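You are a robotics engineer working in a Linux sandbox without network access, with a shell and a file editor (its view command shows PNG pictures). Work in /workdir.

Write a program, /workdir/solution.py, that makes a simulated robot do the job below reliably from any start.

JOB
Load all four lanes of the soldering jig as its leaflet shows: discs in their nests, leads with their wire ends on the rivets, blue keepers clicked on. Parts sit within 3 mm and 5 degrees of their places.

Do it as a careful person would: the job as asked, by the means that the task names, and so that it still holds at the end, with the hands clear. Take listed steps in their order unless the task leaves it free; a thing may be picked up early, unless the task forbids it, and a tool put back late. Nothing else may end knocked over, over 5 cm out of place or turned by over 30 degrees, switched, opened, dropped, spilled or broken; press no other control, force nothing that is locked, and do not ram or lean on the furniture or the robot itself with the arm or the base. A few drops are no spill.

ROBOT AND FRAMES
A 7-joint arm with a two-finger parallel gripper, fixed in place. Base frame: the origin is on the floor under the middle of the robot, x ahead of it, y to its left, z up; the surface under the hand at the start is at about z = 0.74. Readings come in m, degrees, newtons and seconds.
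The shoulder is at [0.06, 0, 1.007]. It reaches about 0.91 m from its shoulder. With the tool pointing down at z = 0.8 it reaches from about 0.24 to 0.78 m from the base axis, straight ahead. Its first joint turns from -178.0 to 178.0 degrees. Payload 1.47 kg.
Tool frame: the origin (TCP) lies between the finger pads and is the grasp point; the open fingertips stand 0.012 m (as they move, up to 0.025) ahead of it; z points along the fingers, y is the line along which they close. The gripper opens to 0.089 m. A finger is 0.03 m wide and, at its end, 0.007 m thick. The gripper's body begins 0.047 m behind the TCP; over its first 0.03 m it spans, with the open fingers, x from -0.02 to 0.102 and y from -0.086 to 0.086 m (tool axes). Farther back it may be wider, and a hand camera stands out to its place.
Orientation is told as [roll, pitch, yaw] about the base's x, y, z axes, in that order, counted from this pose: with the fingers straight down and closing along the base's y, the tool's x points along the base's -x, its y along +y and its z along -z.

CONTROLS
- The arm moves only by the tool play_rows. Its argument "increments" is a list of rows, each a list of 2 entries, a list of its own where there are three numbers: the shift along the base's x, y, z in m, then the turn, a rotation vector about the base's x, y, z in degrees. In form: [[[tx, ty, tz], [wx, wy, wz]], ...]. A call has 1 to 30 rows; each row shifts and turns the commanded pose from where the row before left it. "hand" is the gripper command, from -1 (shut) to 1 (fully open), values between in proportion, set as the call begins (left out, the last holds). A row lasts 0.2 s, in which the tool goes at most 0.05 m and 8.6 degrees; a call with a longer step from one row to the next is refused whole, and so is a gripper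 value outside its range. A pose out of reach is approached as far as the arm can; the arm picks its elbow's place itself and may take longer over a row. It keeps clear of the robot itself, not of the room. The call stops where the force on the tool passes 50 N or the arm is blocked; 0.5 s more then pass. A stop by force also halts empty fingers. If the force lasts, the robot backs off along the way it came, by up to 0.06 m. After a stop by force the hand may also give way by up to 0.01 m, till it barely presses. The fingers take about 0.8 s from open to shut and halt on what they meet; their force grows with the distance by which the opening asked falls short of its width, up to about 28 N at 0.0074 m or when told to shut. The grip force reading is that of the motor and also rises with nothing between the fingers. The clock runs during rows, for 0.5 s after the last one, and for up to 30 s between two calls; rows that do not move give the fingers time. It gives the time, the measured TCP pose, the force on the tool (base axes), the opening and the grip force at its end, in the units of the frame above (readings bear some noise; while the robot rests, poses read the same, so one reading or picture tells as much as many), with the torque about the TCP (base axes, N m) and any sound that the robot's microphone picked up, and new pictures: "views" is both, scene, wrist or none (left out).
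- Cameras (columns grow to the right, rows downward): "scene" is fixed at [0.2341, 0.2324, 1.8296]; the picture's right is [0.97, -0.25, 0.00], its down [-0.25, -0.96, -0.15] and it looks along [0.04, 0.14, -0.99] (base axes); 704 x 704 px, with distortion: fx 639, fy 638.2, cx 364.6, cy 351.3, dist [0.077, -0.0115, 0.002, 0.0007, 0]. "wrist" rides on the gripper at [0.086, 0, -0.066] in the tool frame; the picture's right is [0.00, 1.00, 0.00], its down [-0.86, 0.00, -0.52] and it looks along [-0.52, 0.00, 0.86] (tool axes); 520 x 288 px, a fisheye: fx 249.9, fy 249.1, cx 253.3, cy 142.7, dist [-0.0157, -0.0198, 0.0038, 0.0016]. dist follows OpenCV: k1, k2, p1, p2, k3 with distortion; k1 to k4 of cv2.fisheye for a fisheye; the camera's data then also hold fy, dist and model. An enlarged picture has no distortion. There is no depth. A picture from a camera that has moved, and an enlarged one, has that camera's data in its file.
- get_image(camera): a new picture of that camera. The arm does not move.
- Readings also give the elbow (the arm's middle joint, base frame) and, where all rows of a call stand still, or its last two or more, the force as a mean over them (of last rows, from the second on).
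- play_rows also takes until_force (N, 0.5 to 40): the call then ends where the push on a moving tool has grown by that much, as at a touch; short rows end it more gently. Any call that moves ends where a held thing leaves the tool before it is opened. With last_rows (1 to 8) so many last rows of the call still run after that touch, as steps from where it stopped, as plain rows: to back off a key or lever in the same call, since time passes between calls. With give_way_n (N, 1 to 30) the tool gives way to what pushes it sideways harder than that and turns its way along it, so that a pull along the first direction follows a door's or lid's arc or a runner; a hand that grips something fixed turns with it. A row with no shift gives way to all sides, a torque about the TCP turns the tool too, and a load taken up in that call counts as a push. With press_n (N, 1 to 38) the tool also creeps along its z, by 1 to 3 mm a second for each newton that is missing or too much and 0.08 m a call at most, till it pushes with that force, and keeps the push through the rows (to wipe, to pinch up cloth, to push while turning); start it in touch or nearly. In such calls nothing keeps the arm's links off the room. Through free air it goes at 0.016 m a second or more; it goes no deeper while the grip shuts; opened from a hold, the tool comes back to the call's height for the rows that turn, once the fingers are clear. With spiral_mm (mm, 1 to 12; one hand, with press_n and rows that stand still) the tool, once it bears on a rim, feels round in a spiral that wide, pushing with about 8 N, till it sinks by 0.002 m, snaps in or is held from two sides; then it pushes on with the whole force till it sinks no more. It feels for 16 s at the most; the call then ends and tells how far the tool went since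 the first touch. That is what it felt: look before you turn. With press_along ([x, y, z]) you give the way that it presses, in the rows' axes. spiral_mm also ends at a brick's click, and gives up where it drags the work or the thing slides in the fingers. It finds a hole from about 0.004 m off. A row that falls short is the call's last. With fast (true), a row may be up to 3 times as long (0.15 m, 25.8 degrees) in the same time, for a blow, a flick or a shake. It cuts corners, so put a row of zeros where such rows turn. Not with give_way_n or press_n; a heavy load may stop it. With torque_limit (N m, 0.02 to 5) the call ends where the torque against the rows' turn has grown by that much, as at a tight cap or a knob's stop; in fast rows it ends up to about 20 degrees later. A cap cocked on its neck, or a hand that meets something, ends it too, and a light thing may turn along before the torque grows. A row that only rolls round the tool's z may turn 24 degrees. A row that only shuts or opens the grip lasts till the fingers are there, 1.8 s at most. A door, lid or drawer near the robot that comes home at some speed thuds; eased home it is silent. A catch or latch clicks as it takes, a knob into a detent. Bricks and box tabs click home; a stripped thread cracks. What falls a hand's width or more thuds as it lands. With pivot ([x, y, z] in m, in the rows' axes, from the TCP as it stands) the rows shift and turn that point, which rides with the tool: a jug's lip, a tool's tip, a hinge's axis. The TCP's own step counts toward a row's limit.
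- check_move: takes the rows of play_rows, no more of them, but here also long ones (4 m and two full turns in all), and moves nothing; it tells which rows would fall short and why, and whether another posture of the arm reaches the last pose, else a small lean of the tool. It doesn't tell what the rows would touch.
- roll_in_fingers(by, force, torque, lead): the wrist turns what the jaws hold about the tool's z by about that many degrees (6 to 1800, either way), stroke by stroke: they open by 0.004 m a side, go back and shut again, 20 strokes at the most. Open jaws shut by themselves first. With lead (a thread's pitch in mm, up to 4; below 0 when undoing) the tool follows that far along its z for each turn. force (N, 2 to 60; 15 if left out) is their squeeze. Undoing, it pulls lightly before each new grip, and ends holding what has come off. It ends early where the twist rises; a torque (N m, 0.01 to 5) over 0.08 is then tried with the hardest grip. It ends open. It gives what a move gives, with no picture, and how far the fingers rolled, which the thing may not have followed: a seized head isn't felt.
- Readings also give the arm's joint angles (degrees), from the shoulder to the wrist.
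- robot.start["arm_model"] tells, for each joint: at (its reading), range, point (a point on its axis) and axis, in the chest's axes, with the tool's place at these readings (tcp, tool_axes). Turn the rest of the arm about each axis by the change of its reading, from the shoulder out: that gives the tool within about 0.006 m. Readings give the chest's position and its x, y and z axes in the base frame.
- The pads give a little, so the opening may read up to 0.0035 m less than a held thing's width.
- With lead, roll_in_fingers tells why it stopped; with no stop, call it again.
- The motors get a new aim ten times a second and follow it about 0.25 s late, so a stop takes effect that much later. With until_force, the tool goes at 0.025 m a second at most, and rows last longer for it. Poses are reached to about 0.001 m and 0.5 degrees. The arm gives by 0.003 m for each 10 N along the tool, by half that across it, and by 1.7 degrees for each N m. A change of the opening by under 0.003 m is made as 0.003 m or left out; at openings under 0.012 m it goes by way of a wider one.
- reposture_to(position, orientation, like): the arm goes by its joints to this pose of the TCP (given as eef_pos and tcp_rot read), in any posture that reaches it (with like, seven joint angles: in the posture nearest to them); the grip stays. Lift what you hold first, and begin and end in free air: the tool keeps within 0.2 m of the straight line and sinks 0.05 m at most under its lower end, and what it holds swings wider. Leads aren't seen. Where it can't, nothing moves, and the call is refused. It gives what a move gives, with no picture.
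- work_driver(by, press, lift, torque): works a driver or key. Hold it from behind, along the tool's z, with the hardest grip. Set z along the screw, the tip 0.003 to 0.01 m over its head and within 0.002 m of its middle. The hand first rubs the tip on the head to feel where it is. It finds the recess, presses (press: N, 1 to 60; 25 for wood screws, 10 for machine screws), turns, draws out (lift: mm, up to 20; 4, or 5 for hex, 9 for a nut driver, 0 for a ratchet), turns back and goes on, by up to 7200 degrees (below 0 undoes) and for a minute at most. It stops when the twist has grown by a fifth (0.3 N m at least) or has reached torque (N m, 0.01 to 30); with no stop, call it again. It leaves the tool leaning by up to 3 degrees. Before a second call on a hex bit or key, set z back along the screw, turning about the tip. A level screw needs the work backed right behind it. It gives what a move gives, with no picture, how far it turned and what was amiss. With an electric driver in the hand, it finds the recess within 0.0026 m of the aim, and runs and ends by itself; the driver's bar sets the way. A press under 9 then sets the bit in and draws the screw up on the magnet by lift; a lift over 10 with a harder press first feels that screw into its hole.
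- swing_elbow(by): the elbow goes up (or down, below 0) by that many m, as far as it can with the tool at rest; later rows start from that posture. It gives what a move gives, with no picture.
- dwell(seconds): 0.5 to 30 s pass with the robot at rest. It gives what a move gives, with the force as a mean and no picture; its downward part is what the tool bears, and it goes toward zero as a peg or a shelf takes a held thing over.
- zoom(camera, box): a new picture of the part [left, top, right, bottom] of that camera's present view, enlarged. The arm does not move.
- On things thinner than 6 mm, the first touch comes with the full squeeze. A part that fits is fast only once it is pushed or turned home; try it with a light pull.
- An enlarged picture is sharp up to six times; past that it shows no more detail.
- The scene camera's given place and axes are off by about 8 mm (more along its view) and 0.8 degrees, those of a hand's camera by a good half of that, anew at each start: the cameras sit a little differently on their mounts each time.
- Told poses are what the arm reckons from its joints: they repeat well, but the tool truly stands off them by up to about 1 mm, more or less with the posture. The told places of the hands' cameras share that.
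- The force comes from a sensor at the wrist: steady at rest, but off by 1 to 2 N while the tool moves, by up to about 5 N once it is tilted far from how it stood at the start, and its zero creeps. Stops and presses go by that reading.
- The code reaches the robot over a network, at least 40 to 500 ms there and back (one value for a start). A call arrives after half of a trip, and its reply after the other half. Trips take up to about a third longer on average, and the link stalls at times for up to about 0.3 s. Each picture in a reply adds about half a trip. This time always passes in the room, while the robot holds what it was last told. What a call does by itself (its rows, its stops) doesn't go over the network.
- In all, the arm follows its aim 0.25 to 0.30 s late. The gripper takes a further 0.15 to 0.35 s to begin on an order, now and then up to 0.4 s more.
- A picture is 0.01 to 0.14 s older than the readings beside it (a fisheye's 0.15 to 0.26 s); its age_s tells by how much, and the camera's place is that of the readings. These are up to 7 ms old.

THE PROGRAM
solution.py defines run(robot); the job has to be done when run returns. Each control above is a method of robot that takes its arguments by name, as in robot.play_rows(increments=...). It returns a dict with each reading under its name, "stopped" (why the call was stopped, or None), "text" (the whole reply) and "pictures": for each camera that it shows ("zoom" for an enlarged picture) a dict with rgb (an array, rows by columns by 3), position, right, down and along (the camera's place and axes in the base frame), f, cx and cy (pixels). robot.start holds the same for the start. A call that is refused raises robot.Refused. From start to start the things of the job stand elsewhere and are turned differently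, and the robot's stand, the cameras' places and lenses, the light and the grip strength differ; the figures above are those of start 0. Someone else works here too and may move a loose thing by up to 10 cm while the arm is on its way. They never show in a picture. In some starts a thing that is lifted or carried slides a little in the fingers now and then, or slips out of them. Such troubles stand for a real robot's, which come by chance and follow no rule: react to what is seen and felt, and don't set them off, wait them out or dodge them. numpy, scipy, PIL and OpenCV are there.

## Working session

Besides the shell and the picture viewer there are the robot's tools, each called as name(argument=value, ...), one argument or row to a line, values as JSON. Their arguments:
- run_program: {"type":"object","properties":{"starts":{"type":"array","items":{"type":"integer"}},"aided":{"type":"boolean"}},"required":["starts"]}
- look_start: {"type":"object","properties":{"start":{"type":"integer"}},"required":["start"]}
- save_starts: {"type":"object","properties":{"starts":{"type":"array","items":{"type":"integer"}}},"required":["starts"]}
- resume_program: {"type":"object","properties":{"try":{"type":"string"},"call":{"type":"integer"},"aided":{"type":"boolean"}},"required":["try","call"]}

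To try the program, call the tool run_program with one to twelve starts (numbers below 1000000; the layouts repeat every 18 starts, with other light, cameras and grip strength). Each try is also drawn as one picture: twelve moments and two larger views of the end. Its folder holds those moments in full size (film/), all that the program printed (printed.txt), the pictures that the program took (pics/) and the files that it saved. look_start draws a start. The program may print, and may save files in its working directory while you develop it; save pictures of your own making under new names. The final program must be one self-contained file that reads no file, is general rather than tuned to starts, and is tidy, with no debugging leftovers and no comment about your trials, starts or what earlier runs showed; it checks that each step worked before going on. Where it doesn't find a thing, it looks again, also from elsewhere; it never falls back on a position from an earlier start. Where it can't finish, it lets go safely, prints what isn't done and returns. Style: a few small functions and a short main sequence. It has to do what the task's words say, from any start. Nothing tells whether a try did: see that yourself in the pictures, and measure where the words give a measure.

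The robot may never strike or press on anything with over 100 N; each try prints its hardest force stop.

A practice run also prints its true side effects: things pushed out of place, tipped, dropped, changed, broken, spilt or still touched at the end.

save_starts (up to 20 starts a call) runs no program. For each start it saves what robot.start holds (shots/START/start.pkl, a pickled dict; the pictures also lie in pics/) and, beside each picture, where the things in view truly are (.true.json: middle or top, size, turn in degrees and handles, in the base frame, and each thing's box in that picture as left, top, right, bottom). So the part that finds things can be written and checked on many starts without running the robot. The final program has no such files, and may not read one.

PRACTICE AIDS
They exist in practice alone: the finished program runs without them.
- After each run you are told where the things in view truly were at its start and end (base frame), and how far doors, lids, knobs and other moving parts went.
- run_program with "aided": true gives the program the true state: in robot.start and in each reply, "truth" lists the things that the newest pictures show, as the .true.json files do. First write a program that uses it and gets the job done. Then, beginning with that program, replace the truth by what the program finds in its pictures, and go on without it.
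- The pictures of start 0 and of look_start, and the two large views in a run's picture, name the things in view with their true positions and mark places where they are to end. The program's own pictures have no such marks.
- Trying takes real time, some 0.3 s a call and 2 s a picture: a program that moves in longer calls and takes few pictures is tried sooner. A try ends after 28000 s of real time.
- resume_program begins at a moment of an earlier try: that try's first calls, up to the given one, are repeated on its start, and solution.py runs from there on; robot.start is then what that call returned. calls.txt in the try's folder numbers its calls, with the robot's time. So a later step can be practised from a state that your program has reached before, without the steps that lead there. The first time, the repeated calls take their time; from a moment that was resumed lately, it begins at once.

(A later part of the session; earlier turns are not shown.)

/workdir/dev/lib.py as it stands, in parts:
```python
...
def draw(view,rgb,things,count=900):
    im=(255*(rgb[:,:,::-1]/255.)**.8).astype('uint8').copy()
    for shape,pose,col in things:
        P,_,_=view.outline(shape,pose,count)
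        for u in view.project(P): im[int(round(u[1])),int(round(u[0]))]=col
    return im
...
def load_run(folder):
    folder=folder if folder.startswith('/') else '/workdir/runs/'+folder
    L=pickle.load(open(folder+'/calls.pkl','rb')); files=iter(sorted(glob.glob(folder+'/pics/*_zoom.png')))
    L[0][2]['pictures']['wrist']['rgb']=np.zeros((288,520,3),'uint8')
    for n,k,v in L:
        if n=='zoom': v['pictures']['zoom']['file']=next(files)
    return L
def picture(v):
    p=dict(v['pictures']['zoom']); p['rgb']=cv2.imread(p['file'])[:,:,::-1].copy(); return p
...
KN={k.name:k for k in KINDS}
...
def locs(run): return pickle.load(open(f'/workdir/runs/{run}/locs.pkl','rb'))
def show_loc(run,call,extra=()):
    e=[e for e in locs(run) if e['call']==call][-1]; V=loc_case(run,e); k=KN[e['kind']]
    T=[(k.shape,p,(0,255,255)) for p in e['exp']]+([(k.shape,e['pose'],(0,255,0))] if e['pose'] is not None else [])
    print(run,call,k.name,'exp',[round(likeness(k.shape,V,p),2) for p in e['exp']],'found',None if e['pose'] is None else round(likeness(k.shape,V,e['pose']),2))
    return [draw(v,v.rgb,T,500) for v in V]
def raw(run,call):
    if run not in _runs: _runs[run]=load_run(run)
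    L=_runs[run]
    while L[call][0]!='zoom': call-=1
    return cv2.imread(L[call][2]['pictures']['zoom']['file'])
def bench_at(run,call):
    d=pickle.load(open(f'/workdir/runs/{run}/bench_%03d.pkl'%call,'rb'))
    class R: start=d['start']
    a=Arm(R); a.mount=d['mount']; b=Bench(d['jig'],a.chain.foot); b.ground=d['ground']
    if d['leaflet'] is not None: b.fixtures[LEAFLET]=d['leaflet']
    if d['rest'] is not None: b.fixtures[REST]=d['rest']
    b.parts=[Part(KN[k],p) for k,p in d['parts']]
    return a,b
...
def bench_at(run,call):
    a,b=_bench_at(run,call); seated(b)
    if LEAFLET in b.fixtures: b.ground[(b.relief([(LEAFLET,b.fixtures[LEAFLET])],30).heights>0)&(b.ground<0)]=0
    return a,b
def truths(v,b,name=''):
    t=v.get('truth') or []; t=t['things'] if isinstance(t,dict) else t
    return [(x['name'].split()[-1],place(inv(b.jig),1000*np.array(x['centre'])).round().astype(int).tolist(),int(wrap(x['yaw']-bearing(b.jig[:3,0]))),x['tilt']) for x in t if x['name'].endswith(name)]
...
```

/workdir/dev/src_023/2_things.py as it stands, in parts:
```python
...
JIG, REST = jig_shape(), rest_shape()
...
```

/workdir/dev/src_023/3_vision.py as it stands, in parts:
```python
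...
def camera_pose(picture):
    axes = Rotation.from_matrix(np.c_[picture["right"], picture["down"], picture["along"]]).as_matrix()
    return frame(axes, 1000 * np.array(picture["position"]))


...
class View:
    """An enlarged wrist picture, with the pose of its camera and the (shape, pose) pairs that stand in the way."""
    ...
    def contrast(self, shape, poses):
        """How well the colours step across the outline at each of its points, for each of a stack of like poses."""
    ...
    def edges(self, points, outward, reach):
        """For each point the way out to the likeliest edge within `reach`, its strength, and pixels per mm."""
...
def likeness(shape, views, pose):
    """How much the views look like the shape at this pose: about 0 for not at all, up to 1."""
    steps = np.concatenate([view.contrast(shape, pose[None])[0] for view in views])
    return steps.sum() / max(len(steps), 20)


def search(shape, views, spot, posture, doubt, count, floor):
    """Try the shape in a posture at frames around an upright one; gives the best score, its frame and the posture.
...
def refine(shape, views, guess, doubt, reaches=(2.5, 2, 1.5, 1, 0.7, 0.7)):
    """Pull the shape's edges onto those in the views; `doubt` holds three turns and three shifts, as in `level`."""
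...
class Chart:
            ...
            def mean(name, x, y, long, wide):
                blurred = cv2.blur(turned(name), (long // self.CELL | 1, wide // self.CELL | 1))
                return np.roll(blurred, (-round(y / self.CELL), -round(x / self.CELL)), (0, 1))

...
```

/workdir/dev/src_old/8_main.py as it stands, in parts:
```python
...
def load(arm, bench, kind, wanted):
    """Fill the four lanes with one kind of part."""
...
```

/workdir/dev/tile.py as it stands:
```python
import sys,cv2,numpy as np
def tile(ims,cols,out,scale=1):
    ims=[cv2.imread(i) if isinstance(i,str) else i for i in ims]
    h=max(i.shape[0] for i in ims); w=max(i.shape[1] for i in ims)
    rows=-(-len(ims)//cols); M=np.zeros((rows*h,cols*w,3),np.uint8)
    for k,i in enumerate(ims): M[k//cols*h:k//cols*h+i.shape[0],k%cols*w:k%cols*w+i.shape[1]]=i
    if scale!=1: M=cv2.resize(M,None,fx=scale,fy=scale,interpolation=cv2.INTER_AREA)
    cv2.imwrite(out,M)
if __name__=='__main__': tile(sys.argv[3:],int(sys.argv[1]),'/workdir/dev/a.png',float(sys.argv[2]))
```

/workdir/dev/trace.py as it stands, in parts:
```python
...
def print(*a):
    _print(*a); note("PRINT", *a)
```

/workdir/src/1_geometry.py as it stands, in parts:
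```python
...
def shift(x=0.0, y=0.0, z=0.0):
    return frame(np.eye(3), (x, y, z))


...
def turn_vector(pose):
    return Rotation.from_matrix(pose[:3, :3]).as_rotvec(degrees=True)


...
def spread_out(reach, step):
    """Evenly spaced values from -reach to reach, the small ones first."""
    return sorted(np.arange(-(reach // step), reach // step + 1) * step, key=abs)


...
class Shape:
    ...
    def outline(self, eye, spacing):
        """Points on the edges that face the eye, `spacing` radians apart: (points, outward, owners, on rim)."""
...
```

```bash
cd /workdir; export OMP_NUM_THREADS=1 OPENBLAS_NUM_THREADS=1; cat > dev/t1.py <<'E'
exec(open('/workdir/dev/lib.py').read())
run='024_start112'; E=[e for e in locs(run) if e['exp'] and e['kind']=='disc']
print([e['call'] for e in E])
a,b=bench_at(run,24); L=load_run(run); ims=[]
for c in (E[2]['call'],E[16]['call'],E[18]['call']):
    ims+=show_loc(run,c)[:2]; print([t for t in truths(L[c][2],b,'disc') if abs(t[1][0]-88)<12])
tile(ims,3,'/workdir/dev/a.png',0.8)
print(ims[0].shape)
E
python3 dev/t1.py
```

```text
[30, 58, 82, 98, 120, 126, 145, 152, 175, 203, 219, 265, 271, 291, 311, 327, 347, 363, 382, 398, 420, 436, 455, 471, 520, 536]
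024_start112 82 disc exp [np.float32(0.51)] found 0.78
[('disc', [88, 78, 33], -174, 5), ('disc', [88, -76, 33], -139, 0)]
024_start112 347 disc exp [np.float32(0.14)] found 0.18
[('disc', [88, 78, 34], -176, 2), ('disc', [88, 25, 33], 179, 0), ('disc', [88, -79, 33], 179, 0), ('disc', [87, -27, 33], -176, 4)]
024_start112 382 disc exp [np.float32(0.18)] found 0.2
[('disc', [88, 78, 34], -176, 2), ('disc', [88, 25, 33], 179, 0), ('disc', [88, -79, 33], 179, 0), ('disc', [87, -26, 34], -171, 5)]
(520, 520, 3)
```

View /workdir/dev/a.png

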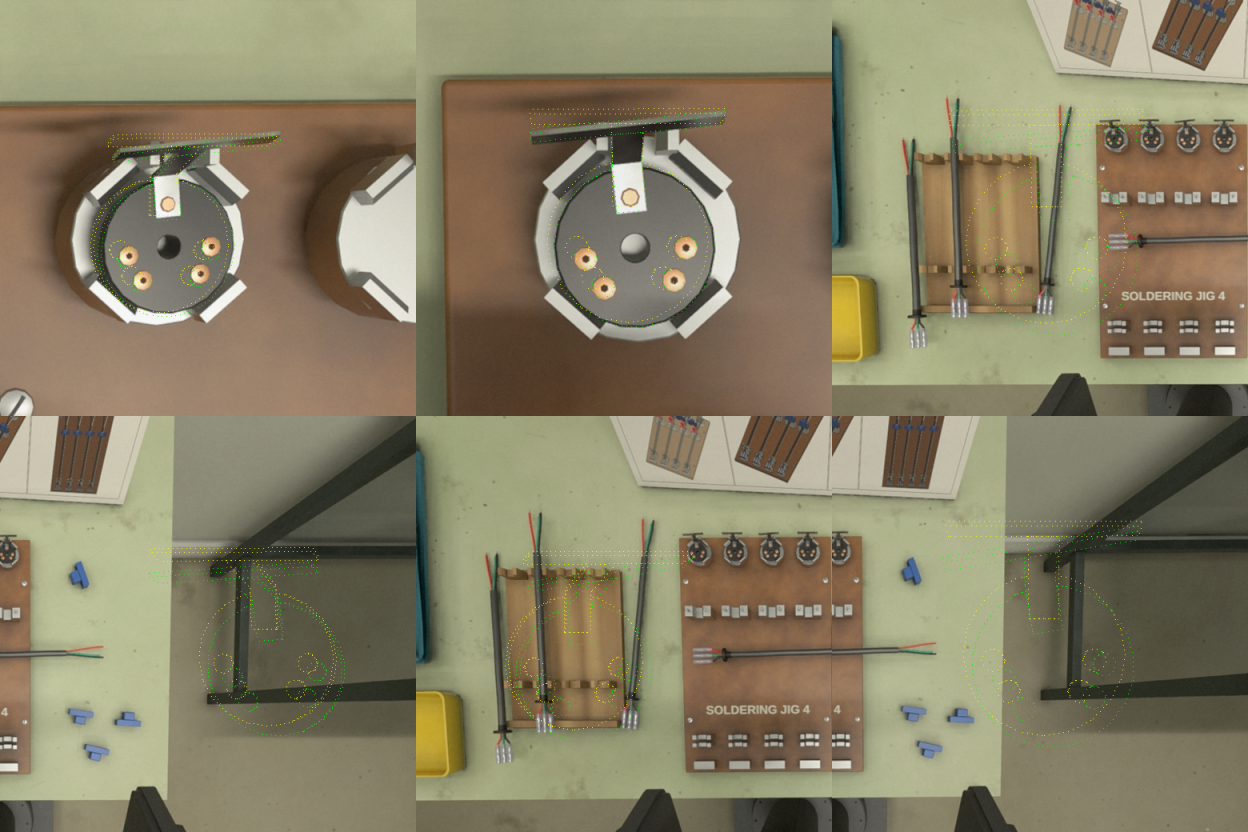

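```bash
cd /workdir; ls runs/024_start112/pics | grep png | wc -l; ls runs/024_start112/pics | grep png | sed -n '1,6p;55,75p' | tr '\n' ' '; ls runs/024_start112/pics | grep png | tail -5; ls runs/024_start112; grep -n -i -E "pictur|kept" runs/024_start112/printed.txt | head; sed -n 1,4p runs/024_start112/calls.txt | cut -c1-200; df -h /workdir | tail -1
```

```text
195
000_scene.png 000_wrist.png 005_zoom.png 006_zoom.png 010_zoom.png 014_zoom.png 240_zoom.png 244_zoom.png 245_zoom.png 248_zoom.png 251_zoom.png 260_zoom.png 297_zoom.png 300_zoom.png 304_zoom.png 307_zoom.png 324_zoom.png 328_zoom.png 337_zoom.png 346_zoom.png 349_zoom.png 355_zoom.png 356_zoom.png 359_zoom.png 360_zoom.png 363_zoom.png 367_zoom.png 975_zoom.png
978_zoom.png
982_zoom.png
990_zoom.png
997_zoom.png
bench_024.pkl
bench_052.pkl
bench_093.pkl
bench_170.pkl
bench_214.pkl
bench_322.pkl
bench_358.pkl
bench_393.pkl
bench_431.pkl
bench_466.pkl
bench_531.pkl
bench_546.pkl
bench_658.pkl
bench_801.pkl
bench_827.pkl
bench_956.pkl
calls.pkl
calls.txt
film
film.png
locs.pkl
log.txt
pics
printed.txt
solution.py
1 1.0 s play_rows
2 4.8 s reposture_to
3 5.7 s play_rows
4 5.8 s zoom
/dev/vda        252G  7.9G   74G  10% /
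```

```bash
cd /workdir; export OMP_NUM_THREADS=1 OPENBLAS_NUM_THREADS=1; sed -i "s|sorted(glob.glob(folder+'/pics/\*_zoom.png'))|sorted(glob.glob(folder+'/pics/*_zoom.png'),key=lambda f:int(f.split('/')[-1].split('_')[0]))|" dev/lib.py; cat > dev/t1.py <<'E'
exec(open('/workdir/dev/lib.py').read())
run='024_start112'; a,b=bench_at(run,24); L=load_run(run); ims=[]
print('mount',(inv(a.told_mount)@a.mount)[:3,3],turn_vector(inv(a.told_mount)@a.mount))
for c in (68,227,336,371): ims.append(raw(run,c))
ims+=show_loc(run,347)[1:2]+show_loc(run,382)[1:2]
tile(ims,3,'/workdir/dev/a.png',0.8)
E
python3 dev/t1.py; grep -E " jig |steady" runs/024_start112/log.txt | sed 's/\. / /g; s/\.\]/]/g; s/-0 /0 /g; s/  */ /g; s/\[ /[/g; s/ \]/]/g' | awk '$1>100 && $1<600' | head -40
```

```text
mount [ 5.76  0.44 -9.67] [0.17 0.13 0.24]
024_start112 347 disc exp [np.float32(0.28)] found 0.82
024_start112 382 disc exp [np.float32(0.41)] found 0.72
 115.0 steady [-0.2 -0.5 -0.6] [0 0 -0.5] 0.89 slid [0 -0.6 -0.5] [-0.7 -0.3 -0.5] 0.88
 115.0 jig [-0.1 -0.2 -0.2] [0 0 -0.1]
 131.8 jig [0 0.9 1.2] [0.1 -0.2 -0.1]
 154.7 jig [-2 2.3 0] [0.1 0 0]
 178.8 steady [-1.4 0.2 -0.4] [0 0 1.3] 0.77 slid [0.2 0.2 -1.2] [-0.2 -1.4 1.4] 0.80
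 178.8 jig [-0.2 -1.8 -0.5] [-0.1 0 0.1]
 203.0 jig [0.2 -1.4 -0.3] [-0.1 0 0]
 212.7 jig [-0.6 -0.2 0] [0 0 0]
 224.2 steady [-0.1 -0.7 -0.8] [0 0 -0.9] 0.88 slid [0.2 -0.8 -0.5] [-0.7 -0.3 -0.7] 0.88
 224.2 jig [0.3 -0.5 0] [0 0 -0.1]
 236.6 jig [-0.1 -0.1 0.7] [0.1 -0.1 -0.2]
 245.7 jig [-0.1 -0.6 0] [0 0 -0]
 278.8 jig [0 -0.1 -1.5] [0.1 0.2 -0.1]
 292.6 steady [2.2 -0.9 1.1] [0 0 -0.1] 0.84 slid [1 -0.9 -0.3] [-0.4 2.4 0.2] 0.90
 292.6 jig [0.9 -0.7 -0.2] [0 0 0]
 317.0 jig [0 0 0.2] [0 -0.1 0]
 337.0 jig [0.7 -0.6 0.7] [0 -0.1 0]
 348.8 steady [1.5 -1.1 2.2] [0 0 0.5] 0.93 slid [0.3 -1 0.2] [0.3 1.5 0.8] 0.93
 348.8 jig [0.1 -0.6 -0.1] [0 0 -0]
 399.8 jig [-0.3 -1.3 0.7] [0 -0.1 0]
 422.0 jig [-0.2 0.4 -1] [0 0.2 -0.1]
 452.1 jig [-0.1 -0.1 -1.2] [0.2 0.1 0]
 465.2 steady [1 -0.6 -0.5] [0 0 -0.7] 0.93 slid [1 -0.7 -0.5] [-0.5 -0.2 -0.7] 0.93
 465.2 jig [-0.2 0.2 -0.7] [0 0.1 -0.3]
 477.9 jig [0.1 -1.4 0.4] [0 -0.1 0.1]
 517.4 jig [-0.5 -1.6 -0.3] [0 0 0.2]
 533.6 steady [-0.9 -1.1 -1.1] [0 0 2.1] 0.90 slid [0.2 -1.1 0.8] [0.6 -1.2 2] 0.88
 533.6 jig [-0.4 -0.1 -0.1] [0 0 -0.2]
 545.8 jig [0.4 -0.6 -0.1] [0 0 0.2]
 572.9 jig [-0.2 -1.9 0.2] [0 -0.1 0.1]
 585.4 steady [0.3 -1.2 0.2] [0 0 0.9] 0.92 slid [0.1 -1.1 -0.2] [0.3 0.2 0.9] 0.93
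 585.4 jig [-0.4 -0.4 0.1] [0 0 0.1]
 598.2 jig [0.5 -0.5 -0.6] [0 0.1 0]
```

View /workdir/dev/a.png

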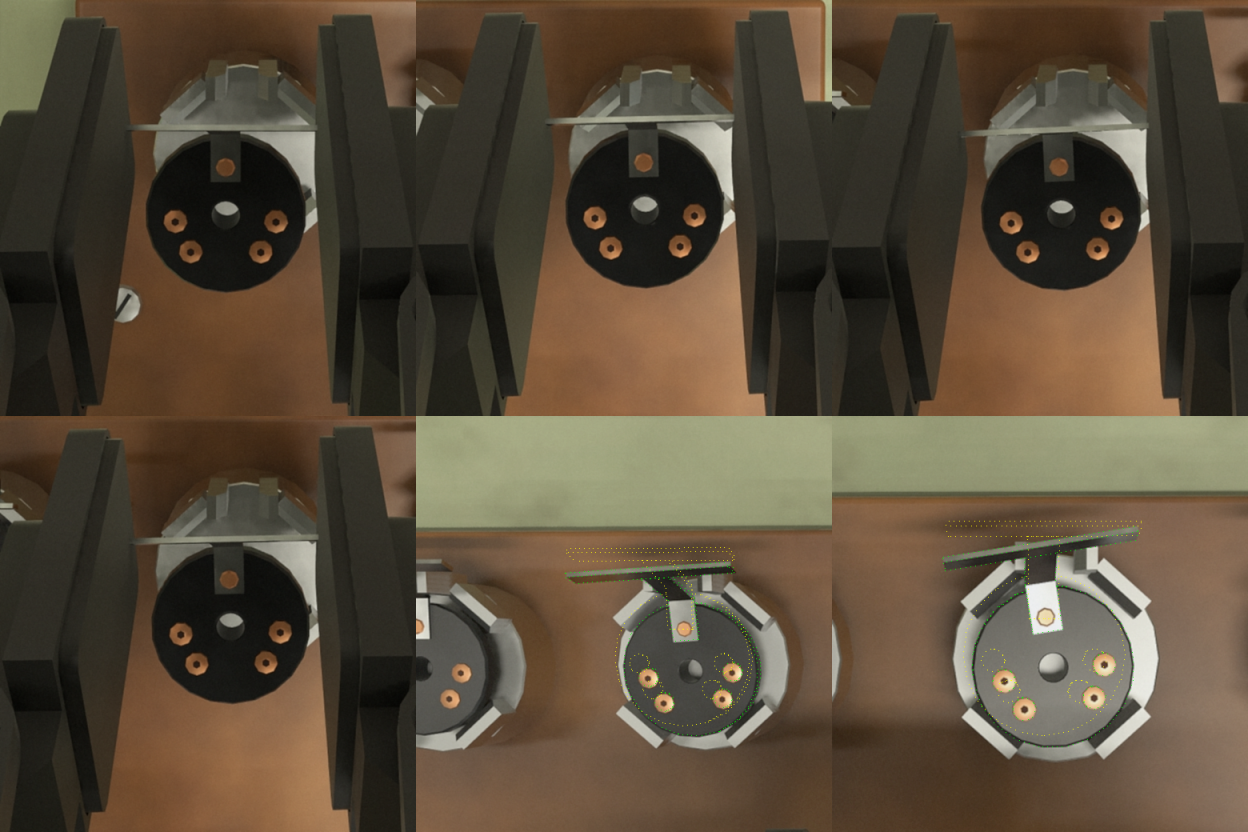

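```bash
cd /workdir; export OMP_NUM_THREADS=1 OPENBLAS_NUM_THREADS=1; cat > dev/holds.py <<'E'
exec(open('/workdir/dev/lib.py').read())
def holds(run):
    """(call, kind, view, bench, goal) of each hold measurement of a run"""
    L=load_run(run); first=int(sorted(glob.glob(f'/workdir/runs/{run}/bench_*.pkl'))[0][-7:-4]); a,b=bench_at(run,first); done={}
    for line in open(f'/workdir/runs/{run}/log.txt'):
        if m:=re.search(r'MOVE (\w+) .* lane (-?\d+)',line): kind,lane=KN[m[1]],int(m[2])
        if m:=re.search(r' hold #(\d+) \[(.*?)\] \[(.*?)\] w ([\d.]+)',line):
            c=int(m[1]); p=picture(L[c][2]); v=View(p,camera_pose(p)@inv(a.told_mount),a.mount,float(m[4])); v.rgb=p['rgb']
            goal=b.jig@shift(y=lane)@kind.seats[0]; off=np.array(m[2].split(),float)
            done.pop((kind,lane),None)
            v.covers+=[(kind.shape,shift(z=20)@goal@shift(*off))]+list(done.values()); done[kind,lane]=(kind.shape,goal)
            yield c,kind,v,b,goal,off
E
cat > dev/t2.py <<'E'
exec(open('/workdir/dev/holds.py').read())
ims=[]
for c,kind,v,b,goal,off in holds('024_start112'):
    old=refine(JIG,[v],b.jig,(0.1,0.1,0.2,1,1,0.4),(2,1.5,1,0.7))
    new=refine(JIG,[v],b.jig,(0.1,0.1,0.2,2,2,0.4),(4,3,2,1.5,1,0.7))
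    at=lambda j:(inv(goal)@j@inv(b.jig)@goal)[:3,3].round(1)
    best=max((refine(JIG,[v],b.jig@shift(x,y),(0.1,0.1,0.2,1,1,0.4),(2,1.5,1,0.7)) for x,y in product((-2.5,0,2.5),repeat=2)),key=lambda j:likeness(JIG,[v],j))
    print(c,kind.name,off,*['%s %.2f'%(at(j),likeness(JIG,[v],j)) for j in (old,new,best)])
    if c in (336,371): ims+=[draw(v,v.rgb,[(JIG,j,(0,255,0))],1500) for j in (old,best)]
tile(ims,4,'/workdir/dev/a.png',0.7)
E
python3 dev/t2.py
```

```text
68 disc [-0.2 -0.5 -0.6] [ 0.1 -0.4 -0. ] 0.07 [ 0.1 -2.1 -0.1] 0.10 [-2.6 -0.4 -0.1] 0.23
109 disc [-1.4  0.2 -0.4] [-0.2 -1.6 -0.6] 0.13 [-0.2 -1.6 -0.6] 0.13 [-0.3 -1.6 -0.6] 0.17
134 disc [-0.1 -0.7 -0.8] [ 0.4 -0.4  0.2] 0.15 [ 0.5 -2.3  0. ] 0.21 [-1.7 -2.1 -0. ] 0.22
183 disc [ 2.2 -0.9  1.1] [ 1.  -0.6 -0.2] -0.03 [-0.4 -2.2 -0.2] 0.01 [-2.7 -2.1  0.5] 0.21
227 disc [ 1.5 -1.1  2.2] [ 0.  -0.9  0.4] 0.04 [-1.2 -2.2  0.1] 0.21 [-1.2 -2.2  0.1] 0.26
300 disc [ 1.  -0.6 -0.5] [-0.4 -0.2 -0.3] 0.12 [-0.6 -2.1 -0.2] 0.15 [-1.9 -2.   0.2] 0.28
336 disc [-0.9 -1.1 -1.1] [-0.5 -0.4 -0.2] 0.15 [-0.7 -2.2 -0.2] 0.24 [-2.1 -2.2  0.2] 0.30
371 disc [ 0.3 -1.2  0.2] [-0.3 -0.3 -0. ] 0.14 [-0.5 -0.3  0.3] 0.22 [-1.9 -2.3  0.2] 0.22
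406 disc [ 0.1 -1.1  0.2] [ 0.8 -0.5 -0.1] -0.01 [-0.5 -2.1 -0. ] 0.06 [-1.9 -0.5 -0. ] 0.11
444 disc [-0.4 -2.4  1.5] [-0.5 -0.3  0.1] 0.11 [-1.5 -1.5 -0.2] 0.19 [-2.  -2.4  0.3] 0.28
479 disc [1.4 0.2 0.1] [-0.3 -0.2 -0.7] 0.10 [-0.4 -2.   0.2] 0.20 [-1.8 -1.9  0.4] 0.26
559 lead [ 0.  -1.2  0. ] [-0.7  0.1  0.1] 0.37 [-0.7  0.1  0.1] 0.37 [-0.7  0.1  0.1] 0.37
584 lead [ 0.  -1.1  0. ] [-0.2  0.  -0.2] 0.37 [-0.2  0.  -0.2] 0.35 [-0.2  0.  -0.2] 0.37
609 lead [ 0.  -0.9 -0. ] [ 0.2 -0.2 -0.1] 0.48 [ 0.2 -0.2 -0.1] 0.45 [ 0.2 -0.2 -0.1] 0.48
634 lead [ 0.  -0.6 -0. ] [ 0.8 -0.2  0.2] 0.39 [ 0.8 -0.3  0.1] 0.42 [ 0.8 -0.2  0.2] 0.39
689 keeper [-0.1  0.7  0. ] [ 0.4 -1.   0. ] 0.26 [ 0.4 -1.   0.1] 0.24 [ 0.3 -1.  -0. ] 0.30
739 keeper [ 0.4  0.8 -0.9] [ 0.2 -1.1  0.3] 0.11 [ 0.3 -1.1  0.3] 0.11 [ 0.2 -1.1  0.3] 0.14
840 keeper [-0.2  0.8 -0.6] [-0.3 -1.3  0.2] 0.04 [-0.4 -1.3  0.2] 0.07 [-3.5  2.2 -0.2] 0.14
930 keeper [ 0.3  0.8 -0. ] [-0.9 -1.1  0.2] 0.29 [-0.9 -1.1  0.2] 0.30 [ 2.6 -1.1  0. ] 0.32
```

View /workdir/dev/a.png

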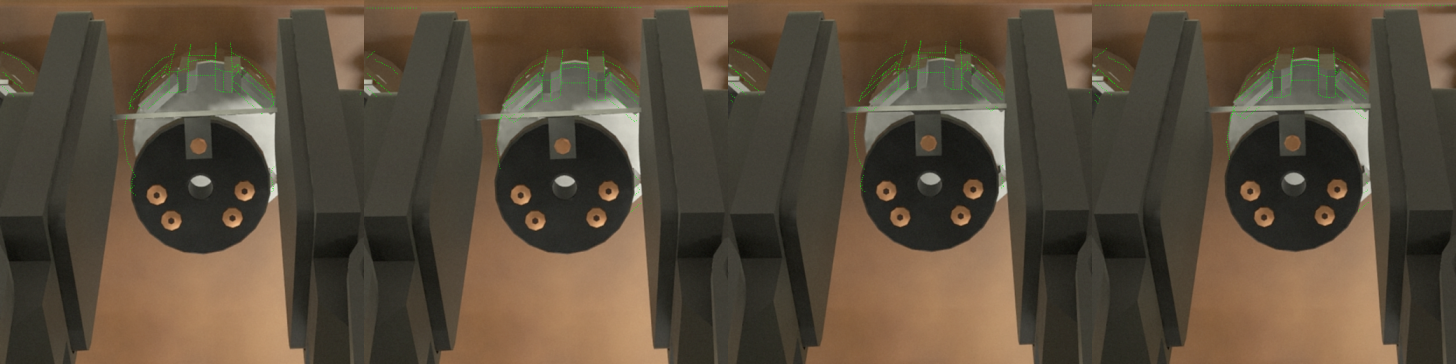

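```bash
cd /workdir; export OMP_NUM_THREADS=1 OPENBLAS_NUM_THREADS=1; grep -n "def spread_out" -A4 src/1_geometry.py; grep -n "def jig_shape" -A24 src/2_things.py; cat > dev/t3.py <<'E'
exec(open('/workdir/dev/holds.py').read())
from multiprocessing import Pool
G=np.array(list(product(np.arange(-5,5.1,.5),repeat=2)))
def one(run):
    out=[]
    for c,kind,v,b,goal,off in holds(run):
        at=lambda j:(inv(goal)@j@inv(b.jig)@goal)[:3,3]
        old=refine(JIG,[v],b.jig,(0.1,0.1,0.2,1,1,0.4),(2,1.5,1,0.7))
        P=np.array([b.jig]+[b.jig@shift(x,y) for x,y in G]); S=v.contrast(JIG,P)[1:]
        out.append(dict(run=run,c=c,kind=kind.name,old=at(old),off=off,n=S.shape[1],S=S.mean(1),lo=likeness(JIG,[v],old)))
    return out
runs=[r.split('/')[-1] for r in sorted(glob.glob('/workdir/runs/02[034]_start*'))]
with Pool(2) as P: R=sum(P.map(one,runs),[])
pickle.dump(R,open('/workdir/dev/t3.pkl','wb')); print(len(R))
E
time python3 dev/t3.py; cat > dev/t4.py <<'E'
import pickle,numpy as np
from itertools import product
G=np.array(list(product(np.arange(-5,5.1,.5),repeat=2)))
R=pickle.load(open('/workdir/dev/t3.pkl','rb'))
for kind in ('disc','lead','keeper'):
  print(kind,'n',np.percentile([r['n'] for r in R if r['kind']==kind],[5,50,95]),'max',np.percentile([r['S'].max() for r in R if r['kind']==kind],[5,50,95]).round(2))
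  for pen in (None,0,.002,.004,.008,.016):
    dev=[];far=[]
    for run in {r['run'] for r in R}:
        Q=[r for r in R if r['run']==run and r['kind']==kind]
        if len(Q)<3: continue
        X=np.array([r['old'][:2] if pen is None else G[(r['S']-pen*(G**2).sum(1)).argmax()] for r in Q])
        ref=G[np.mean([r['S'] for r in Q],0).argmax()]; dev+=list(abs(X-ref)); far.append(ref)
    dev=np.array(dev); print('  ',pen,len(dev),'x>1.2: %d y>1.2: %d'%tuple((dev>1.2).sum(0)),'x>2.2: %d y>2.2: %d'%tuple((dev>2.2).sum(0)),dev.mean(0).round(2))
  print('  ref',' '.join('%g,%g'%tuple(f) for f in far))
E
python3 dev/t4.py
```

```text
92:def spread_out(reach, step):
93-    """Evenly spaced values from -reach to reach, the small ones first."""
94-    return sorted(np.arange(-(reach // step), reach // step + 1) * step, key=abs)
95-
96-
20:def jig_shape():
21-    """Origin on the table under the middle of the saddles, x towards the nests."""
22-    guide = np.vstack([box((13.2, 16.9), (-5, 5), (22, 26.4)), box((14.8, 16.9), (-5, 5), (28,))])
23-    lane = [drum(85, 0, [(17, 10), (17, 22)]), box((-227, -215), (-15, 15), (10, 26.5)),
24-            *(place(shift(85) @ turn("z", angle), guide) for angle in (42, -42, 138, -138)),
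25-            *notch((98.6, 102.8), 2.85, 6.25, 22, 34.8, (1.7, 2.35)), *notch((-7, 7), 5.05, 18, 25.5, 35),
26-            *notch((-182.2, -176), 5.4, 13, 25.4, 34), *notch((-192.8, -187.7), 5.4, 13, 25.4, 34),
27-            *mirrored(drum(0, 12.5, [(2, 35), (2, 43.9), (1, 45)], 12))]
28-    return Shape((BROWN, [box((-234.5, 112.6), (-111.8, 111.8), (0.2, PLATE_TOP - 0.2))]),
29-                 (STEEL, [points + (0, y, 0) for y in LANES for points in lane]))
30-
31-
32-def rest_shape():
33-    """Origin on the table under the middle, x along the leads; it has room for its ribs either way round."""
34-    ribs = [box((side * near, side * far), (-82, 82), (8, 28)) for side in (1, -1) for near, far in ((48, 58), (102, 115))]
35-    return Shape((BROWN, [box((-117.5, 117.5), (-85, 85), (0, 8))]), (PLAIN, ribs))
36-
37-
38-def disc_shape():
39-    """Origin in the middle of the underside, x towards the T."""
40-    stem = shift(13.6, 0, 6.4) @ turn("y", 20.4)
41-    return Shape((BLACK, [drum(0, 0, [(9.3, 0), (12.8, 4), (12.8, 6)])]),
42-                 (COPPER, mirrored(*(drum(x, y, [(1.85, 6), (1.85, 6.6)], 8) for x, y in ((-0.8, 8), (-5.7, 5.6))),
43-                                   drum(-0.7, 5.85, [(2.3, -0.1), (2.3, 0)], 8))),
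44-                 ((1, 0, 0, 0), [box((5.7, 13.6), (-2.35, 2.35), (6, 6.76))]),
265
disc n [48. 66. 97.] max [0.2  0.33 0.44]
   None 101 x>1.2: 70 y>1.2: 3 x>2.2: 42 y>2.2: 0 [1.92 0.38]
   0 101 x>1.2: 22 y>1.2: 0 x>2.2: 8 y>2.2: 0 [0.74 0.26]
   0.002 101 x>1.2: 20 y>1.2: 2 x>2.2: 5 y>2.2: 1 [0.67 0.3 ]
   0.004 101 x>1.2: 20 y>1.2: 2 x>2.2: 4 y>2.2: 1 [0.68 0.31]
   0.008 101 x>1.2: 23 y>1.2: 2 x>2.2: 2 y>2.2: 1 [0.71 0.33]
   0.016 101 x>1.2: 36 y>1.2: 8 x>2.2: 14 y>2.2: 1 [1.03 0.47]
  ref -0.5,0 -2,0 -2,0.5 -1,-1 -1.5,0 -2.5,0 -1.5,0 -1.5,0 -1,0 -2,0.5 -1.5,2 -1,0.5 -2.5,0 -1,-0.5 -3,1.5 -2,-1.5 -1.5,-1 -3,1 -2.5,-0.5 -3,1.5 -4,-1 -1,1.5 -3,-1.5 -4,0.5
lead n [24.   34.   64.65] max [0.26 0.39 0.48]
   None 88 x>1.2: 16 y>1.2: 0 x>2.2: 0 y>2.2: 0 [0.71 0.24]
   0 88 x>1.2: 16 y>1.2: 1 x>2.2: 7 y>2.2: 0 [0.75 0.44]
   0.002 88 x>1.2: 11 y>1.2: 0 x>2.2: 4 y>2.2: 0 [0.56 0.4 ]
   0.004 88 x>1.2: 9 y>1.2: 0 x>2.2: 3 y>2.2: 0 [0.53 0.38]
   0.008 88 x>1.2: 8 y>1.2: 0 x>2.2: 0 y>2.2: 0 [0.45 0.35]
   0.016 88 x>1.2: 7 y>1.2: 0 x>2.2: 0 y>2.2: 0 [0.43 0.3 ]
  ref 0,0 0.5,-0.5 -1,0 -1,-0.5 0.5,0 1.5,-0.5 0.5,0 -0.5,0 0.5,-1 0,-0.5 0,-0.5 -0.5,-0.5 1,-0.5 0,-0.5 1,-0.5 0.5,-0.5 -0.5,-0.5 -1,-0.5 1,-0.5 0.5,-0.5 0.5,0 -1,0
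keeper n [44.   51.   63.25] max [0.19 0.3  0.47]
   None 76 x>1.2: 76 y>1.2: 0 x>2.2: 76 y>2.2: 0 [5.12 0.21]
   0 76 x>1.2: 7 y>1.2: 1 x>2.2: 6 y>2.2: 1 [0.7  0.28]
   0.002 76 x>1.2: 19 y>1.2: 1 x>2.2: 13 y>2.2: 1 [1.23 0.28]
   0.004 76 x>1.2: 47 y>1.2: 2 x>2.2: 38 y>2.2: 2 [2.84 0.34]
   0.008 76 x>1.2: 74 y>1.2: 1 x>2.2: 71 y>2.2: 1 [4.6  0.34]
   0.016 76 x>1.2: 76 y>1.2: 1 x>2.2: 76 y>2.2: 1 [4.86 0.34]
  ref 5,0 5,0 5,-0.5 4.5,-0.5 5,-0.5 5,0 5,0 5,0 5,0 5,-0.5 5,-0.5 5,0.5 5,-1 5,-1 4.5,0 5,0 5,-0.5 5,0 5,-1.5 5,0
real	0m10.588s
user	0m18.179s
sys	0m0.844s
```

```bash
cd /workdir; export OMP_NUM_THREADS=1 OPENBLAS_NUM_THREADS=1; cat > dev/t5.py <<'E'
exec(open('/workdir/dev/holds.py').read())
from multiprocessing import Pool
def newfit(b,views,reach=(2,1.5,1,.7),dy=1):
    sideways = np.array([b.jig @ shift(y=y) for y in spread_out(3, 0.5)])
    guess = sideways[sum(view.contrast(JIG, sideways).sum(1) for view in views).argmax()]
    return refine(JIG,views,guess,(0.1,0.1,0.2,1,dy,0.4),reach),guess
def one(run):
    out=[]
    for c,kind,v,b,goal,off in holds(run):
        at=lambda j:(inv(goal)@j@inv(b.jig)@goal)[:3,3]
        old=refine(JIG,[v],b.jig,(0.1,0.1,0.2,1,1,0.4),(2,1.5,1,0.7)); new,g=newfit(b,[v])
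        out.append(dict(run=run,c=c,kind=kind.name,old=at(old),new=at(new),g=at(g),off=off))
        if run=='024_start112' and c in (227,336,371,406): cv2.imwrite(f'/tmp/h{c}.png',cv2.resize(draw(v,v.rgb,[(JIG,new,(0,255,0))],2500)[30:230,150:430],None,fx=1.5,fy=1.5))
    return out
runs=[r.split('/')[-1] for r in sorted(glob.glob('/workdir/runs/02[034]_start*'))]
with Pool(2) as P: R=sum(P.map(one,runs),[])
for r in R:
    if abs(r['old']-r['new']).max()>0.7:
        Q=[q for q in R if q['run']==r['run'] and q['kind']==r['kind']]
        print(r['run'],r['c'],r['kind'],'old',r['old'].round(1),'new',r['new'].round(1),'g',r['g'][1].round(1),'| all y',[float(q['new'][1].round(1)) for q in Q][:6])
tile([cv2.imread(f'/tmp/h{c}.png') for c in (227,336,371,406)],4,'/workdir/dev/a.png',0.85)
E
python3 dev/t5.py
```

```text
020_start55 92 disc old [-0.1 -0.5 -0.9] new [-0.1  2.1  0.1] g 2.5 | all y [-1.6, -1.5, 2.1, -1.5]
020_start55 145 disc old [-0.2 -0.7 -0.2] new [-0.7 -1.5  0.1] g -1.5 | all y [-1.6, -1.5, 2.1, -1.5]
020_start55 394 keeper old [-0.1 -0.8 -0.1] new [-0.  -3.8 -0.1] g -3.0 | all y [-0.9, -3.8, 2.8, -0.5]
020_start55 444 keeper old [-0.6 -0.7 -0.1] new [-0.8  2.8 -0.5] g 3.0 | all y [-0.9, -3.8, 2.8, -0.5]
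020_start59 63 disc old [-0.4 -1.1  0.2] new [ 0.9 -2.7  0.1] g -3.0 | all y [-1.2, -2.7, -2.8, -1.1]
020_start59 88 disc old [-0.5 -1.2  0.1] new [ 0.8 -2.8 -0.1] g -3.0 | all y [-1.2, -2.7, -2.8, -1.1]
020_start61 66 disc old [-0.2  0.6  0.6] new [-0.  -1.1  0.6] g -1.0 | all y [1.2, -1.1, -0.8, 1.0]
020_start61 93 disc old [-0.2  0.9  0.4] new [-0.1 -0.8  0.6] g -1.0 | all y [1.2, -1.1, -0.8, 1.0]
020_start61 174 lead old [0.1 0.  0.1] new [-0.9 -0.4 -0.2] g -1.0 | all y [-0.4, 0.0, 0.0, -0.3]
020_start61 425 keeper old [-0.3  0.1  0.2] new [-0.4  3.1 -0. ] g 3.0 | all y [-0.0, 3.1, 0.3]
020_start63 37 disc old [-0.1 -1.3  0.3] new [-0.2  2.4 -0.6] g 2.0 | all y [2.4, 2.3, -1.2, -1.0]
020_start63 64 disc old [-0.6 -1.1  0.4] new [-0.4  2.3  0.4] g 2.5 | all y [2.4, 2.3, -1.2, -1.0]
020_start63 389 keeper old [-0.2 -0.6 -0. ] new [-0.3  2.7 -0.2] g 2.5 | all y [-0.7, 2.7, 2.9, -0.8]
020_start63 443 keeper old [-0.4 -0.7  0.3] new [-0.7  2.9 -0.1] g 3.0 | all y [-0.7, 2.7, 2.9, -0.8]
020_start69 39 disc old [-0.2  0.7 -0.7] new [-0.2 -2.1  0. ] g -2.0 | all y [-2.1, 1.0, 1.3, 1.2]
020_start69 117 disc old [-0.7  1.2 -1.3] new [0.3 1.2 0. ] g 1.5 | all y [-2.1, 1.0, 1.3, 1.2]
020_start69 404 keeper old [0.  0.1 0.3] new [-0.   3.3  0.2] g 3.0 | all y [0.3, 0.3, 3.3, 0.0]
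023_start103 118 disc old [-0.1  1.4  0.1] new [ 0.2 -0.4  0.6] g -0.5 | all y [1.3, 1.5, -0.4, 1.4]
023_start104 154 disc old [-0.1 -0.8  0.3] new [ 0.1 -2.3  0.2] g -2.5 | all y [-0.6, -0.7, -2.3, -0.7]
023_start104 594 keeper old [-0.3 -0.4 -0.1] new [-0.5  3.  -0.3] g 3.0 | all y [-0.1, -0.4, 3.0, -0.3]
023_start106 91 disc old [0.2 0.1 0.3] new [0.5 3.4 0.5] g 3.0 | all y [-0.2, 3.4, 3.2]
023_start106 485 disc old [ 0.  -0.1  0.3] new [0.2 3.2 0.5] g 3.0 | all y [-0.2, 3.4, 3.2]
023_start107 66 disc old [-0.  -0.9  0.6] new [-0.2 -2.9 -0.4] g -3.0 | all y [-2.9, -0.9, -0.7, -1.1]
023_start107 438 keeper old [-0.3 -0.5 -0. ] new [-0.4  3.4 -0.3] g 3.0 | all y [-0.5, 3.4, -0.7, -0.1]
024_start110 598 keeper old [ 0.3 -0.3 -0. ] new [ 0.1  3.4 -0.4] g 3.0 | all y [-0.4, 3.4, -0.4, -0.5]
024_start111 38 disc old [-0.5  0.7 -0.1] new [-0.3 -1.2 -0.5] g -1.5 | all y [-1.2, -1.0, -3.0, 0.3]
024_start111 65 disc old [-0.5  0.8 -0. ] new [-0.3 -1.  -0.1] g -1.0 | all y [-1.2, -1.0, -3.0, 0.3]
024_start111 93 disc old [-0.2  0.4  0.1] new [-0.1 -3.   0.1] g -3.0 | all y [-1.2, -1.0, -3.0, 0.3]
024_start112 68 disc old [ 0.1 -0.4 -0. ] new [ 0.1 -2.1 -0.1] g -2.5 | all y [-2.1, -1.6, -2.3, -2.2, 1.5, 1.1]
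024_start112 134 disc old [ 0.4 -0.4  0.2] new [ 0.5 -2.3  0. ] g -1.0 | all y [-2.1, -1.6, -2.3, -2.2, 1.5, 1.1]
024_start112 183 disc old [ 1.  -0.6 -0.2] new [-0.3 -2.2 -0.1] g -2.5 | all y [-2.1, -1.6, -2.3, -2.2, 1.5, 1.1]
024_start112 227 disc old [ 0.  -0.9  0.4] new [-0.1  1.5  0.1] g 2.0 | all y [-2.1, -1.6, -2.3, -2.2, 1.5, 1.1]
024_start112 300 disc old [-0.4 -0.2 -0.3] new [-0.5  1.1  0.2] g 0.5 | all y [-2.1, -1.6, -2.3, -2.2, 1.5, 1.1]
024_start112 336 disc old [-0.5 -0.4 -0.2] new [-0.6  0.9 -0. ] g 1.0 | all y [-2.1, -1.6, -2.3, -2.2, 1.5, 1.1]
024_start112 371 disc old [-0.3 -0.3 -0. ] new [-0.5  0.8  0.1] g 0.5 | all y [-2.1, -1.6, -2.3, -2.2, 1.5, 1.1]
024_start112 406 disc old [ 0.8 -0.5 -0.1] new [-0.5 -2.1 -0.1] g -2.5 | all y [-2.1, -1.6, -2.3, -2.2, 1.5, 1.1]
024_start112 444 disc old [-0.5 -0.3  0.1] new [-0.5  0.7  0.2] g 1.0 | all y [-2.1, -1.6, -2.3, -2.2, 1.5, 1.1]
024_start112 479 disc old [-0.3 -0.2 -0.7] new [-0.4 -2.   0.2] g -2.0 | all y [-2.1, -1.6, -2.3, -2.2, 1.5, 1.1]
024_start112 739 keeper old [ 0.2 -1.1  0.3] new [-0.1  2.4 -0.3] g 1.5 | all y [-1.0, 2.4, -1.3, -1.1]
024_start113 62 disc old [-0.  -0.4  0.5] new [ 0.4 -3.9  0.5] g -3.0 | all y [-0.2, -3.9, -0.1, -0.8]
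024_start115 158 disc old [-0.7  1.1 -0.8] new [ 0.2  1.4 -0.2] g 1.0 | all y [1.7, 1.4, 1.3, 1.4]
```

View /workdir/dev/a.png

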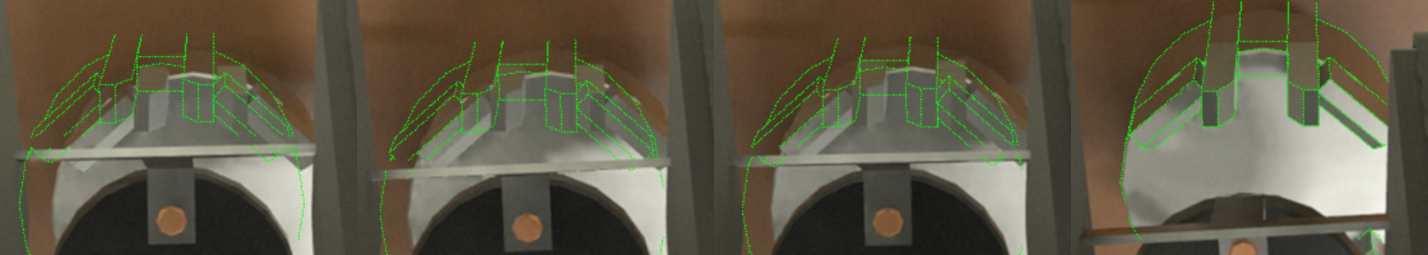

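```bash
cd /workdir; export OMP_NUM_THREADS=1 OPENBLAS_NUM_THREADS=1; cat > dev/t5.py <<'E'
exec(open('/workdir/dev/holds.py').read())
from multiprocessing import Pool
def support(shape,views,pose):
    tot=[]
    for view in views:
        points,outward,_=view.outline(shape,pose,600)
        if len(points)>10:
            misses,strength,scale=view.edges(points,outward,0.7); tot.append(strength*np.exp(-(misses/0.3)**2))
    return np.concatenate(tot).mean()
def one(run):
    out=[]
    for c,kind,v,b,goal,off in holds(run):
        at=lambda j:(inv(goal)@j@inv(b.jig)@goal)[:3,3]
        C=[refine(JIG,[v],b.jig@shift(y=y),(0.1,0.1,0.2,1,1,0.4),(2,1.5,1,0.7)) for y in (0,-1.5,1.5,-3,3)]
        out.append(dict(run=run,c=c,kind=kind.name,X=np.array([at(j) for j in C]),s=np.array([support(JIG,[v],j) for j in C]),off=off))
    return out
runs=[r.split('/')[-1] for r in sorted(glob.glob('/workdir/runs/02[034]_start*'))]
with Pool(2) as P: R=sum(P.map(one,runs),[])
pickle.dump(R,open('/workdir/dev/t5.pkl','wb'))
best=lambda r:r['X'][r['s'].argmax()]
for r in R:
    if abs(r['X'][0]-best(r))[1]>0.6:
        Q=[q for q in R if q['run']==r['run'] and q['kind']==r['kind']]
        print(r['run'][4:],r['c'],r['kind'],'old',r['X'][0].round(1),'new',best(r).round(1),'%.2f>%.2f'%(r['s'][0],r['s'].max()),'hold',r['off'][1],'| all y',[float(best(q)[1].round(1)) for q in Q][:5])
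for k in KN:
    Y=np.array([(best(r)[1],r['off'][1],best(r)[0],r['off'][0]) for r in R if r['kind']==k]); print(k,Y.mean(0),Y.std(0),np.corrcoef(Y.T)[[0,2],[1,3]])
E
python3 dev/t5.py
```

```text
start55 92 disc old [-0.1 -0.5 -0.9] new [-0.5 -1.7 -0.1] 0.20>0.45 hold -0.3 | all y [-1.6, -1.5, -1.7, -1.5]
start55 145 disc old [-0.2 -0.7 -0.2] new [-0.7 -1.5  0.1] 0.29>0.46 hold -0.8 | all y [-1.6, -1.5, -1.7, -1.5]
start59 195 lead old [-0.2 -0.4  0.3] new [-1.   0.3  0.1] 0.32>0.34 hold -1.5 | all y [-0.7, 0.3, -0.6, -0.5, -0.3]
start69 39 disc old [-0.2  0.7 -0.7] new [-0.5  1.4 -0.1] 0.27>0.44 hold 0.7 | all y [1.4, 1.0, 1.3, 1.2]
start112 68 disc old [ 0.1 -0.4 -0. ] new [ 0.1 -2.1 -0.1] 0.16>0.53 hold -0.5 | all y [-2.1, -1.6, -2.3, -2.2, -2.3]
start112 134 disc old [ 0.4 -0.4  0.2] new [ 0.5 -2.3  0.1] 0.17>0.54 hold -0.7 | all y [-2.1, -1.6, -2.3, -2.2, -2.3]
start112 183 disc old [ 1.  -0.6 -0.2] new [-0.3 -2.2 -0.1] 0.27>0.59 hold -0.9 | all y [-2.1, -1.6, -2.3, -2.2, -2.3]
start112 227 disc old [ 0.  -0.9  0.4] new [-1.2 -2.3  0.1] 0.21>0.53 hold -1.1 | all y [-2.1, -1.6, -2.3, -2.2, -2.3]
start112 300 disc old [-0.4 -0.2 -0.3] new [-0.6 -2.1 -0.2] 0.17>0.53 hold -0.6 | all y [-2.1, -1.6, -2.3, -2.2, -2.3]
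start112 336 disc old [-0.5 -0.4 -0.2] new [-0.7 -2.3 -0.2] 0.18>0.54 hold -1.1 | all y [-2.1, -1.6, -2.3, -2.2, -2.3]
start112 371 disc old [-0.3 -0.3 -0. ] new [-0.5 -2.4 -0.2] 0.17>0.53 hold -1.2 | all y [-2.1, -1.6, -2.3, -2.2, -2.3]
start112 406 disc old [ 0.8 -0.5 -0.1] new [-0.5 -2.1 -0. ] 0.26>0.58 hold -1.1 | all y [-2.1, -1.6, -2.3, -2.2, -2.3]
start112 444 disc old [-0.5 -0.3  0.1] new [-0.6 -2.4 -0.1] 0.18>0.57 hold -2.4 | all y [-2.1, -1.6, -2.3, -2.2, -2.3]
start112 479 disc old [-0.3 -0.2 -0.7] new [-0.4 -2.   0.1] 0.17>0.54 hold 0.2 | all y [-2.1, -1.6, -2.3, -2.2, -2.3]
disc [-0.23 -0.22 -0.23 -0.35] [1.05 0.53 0.37 0.79] [ 0.67 -0.09]
lead [-0.2  -0.17 -0.21  0.03] [0.25 0.72 0.37 0.3 ] [-0.17  0.02]
keeper [-0.23  0.07 -0.17  0.28] [0.43 0.56 0.34 0.96] [-0.18  0.16]
```

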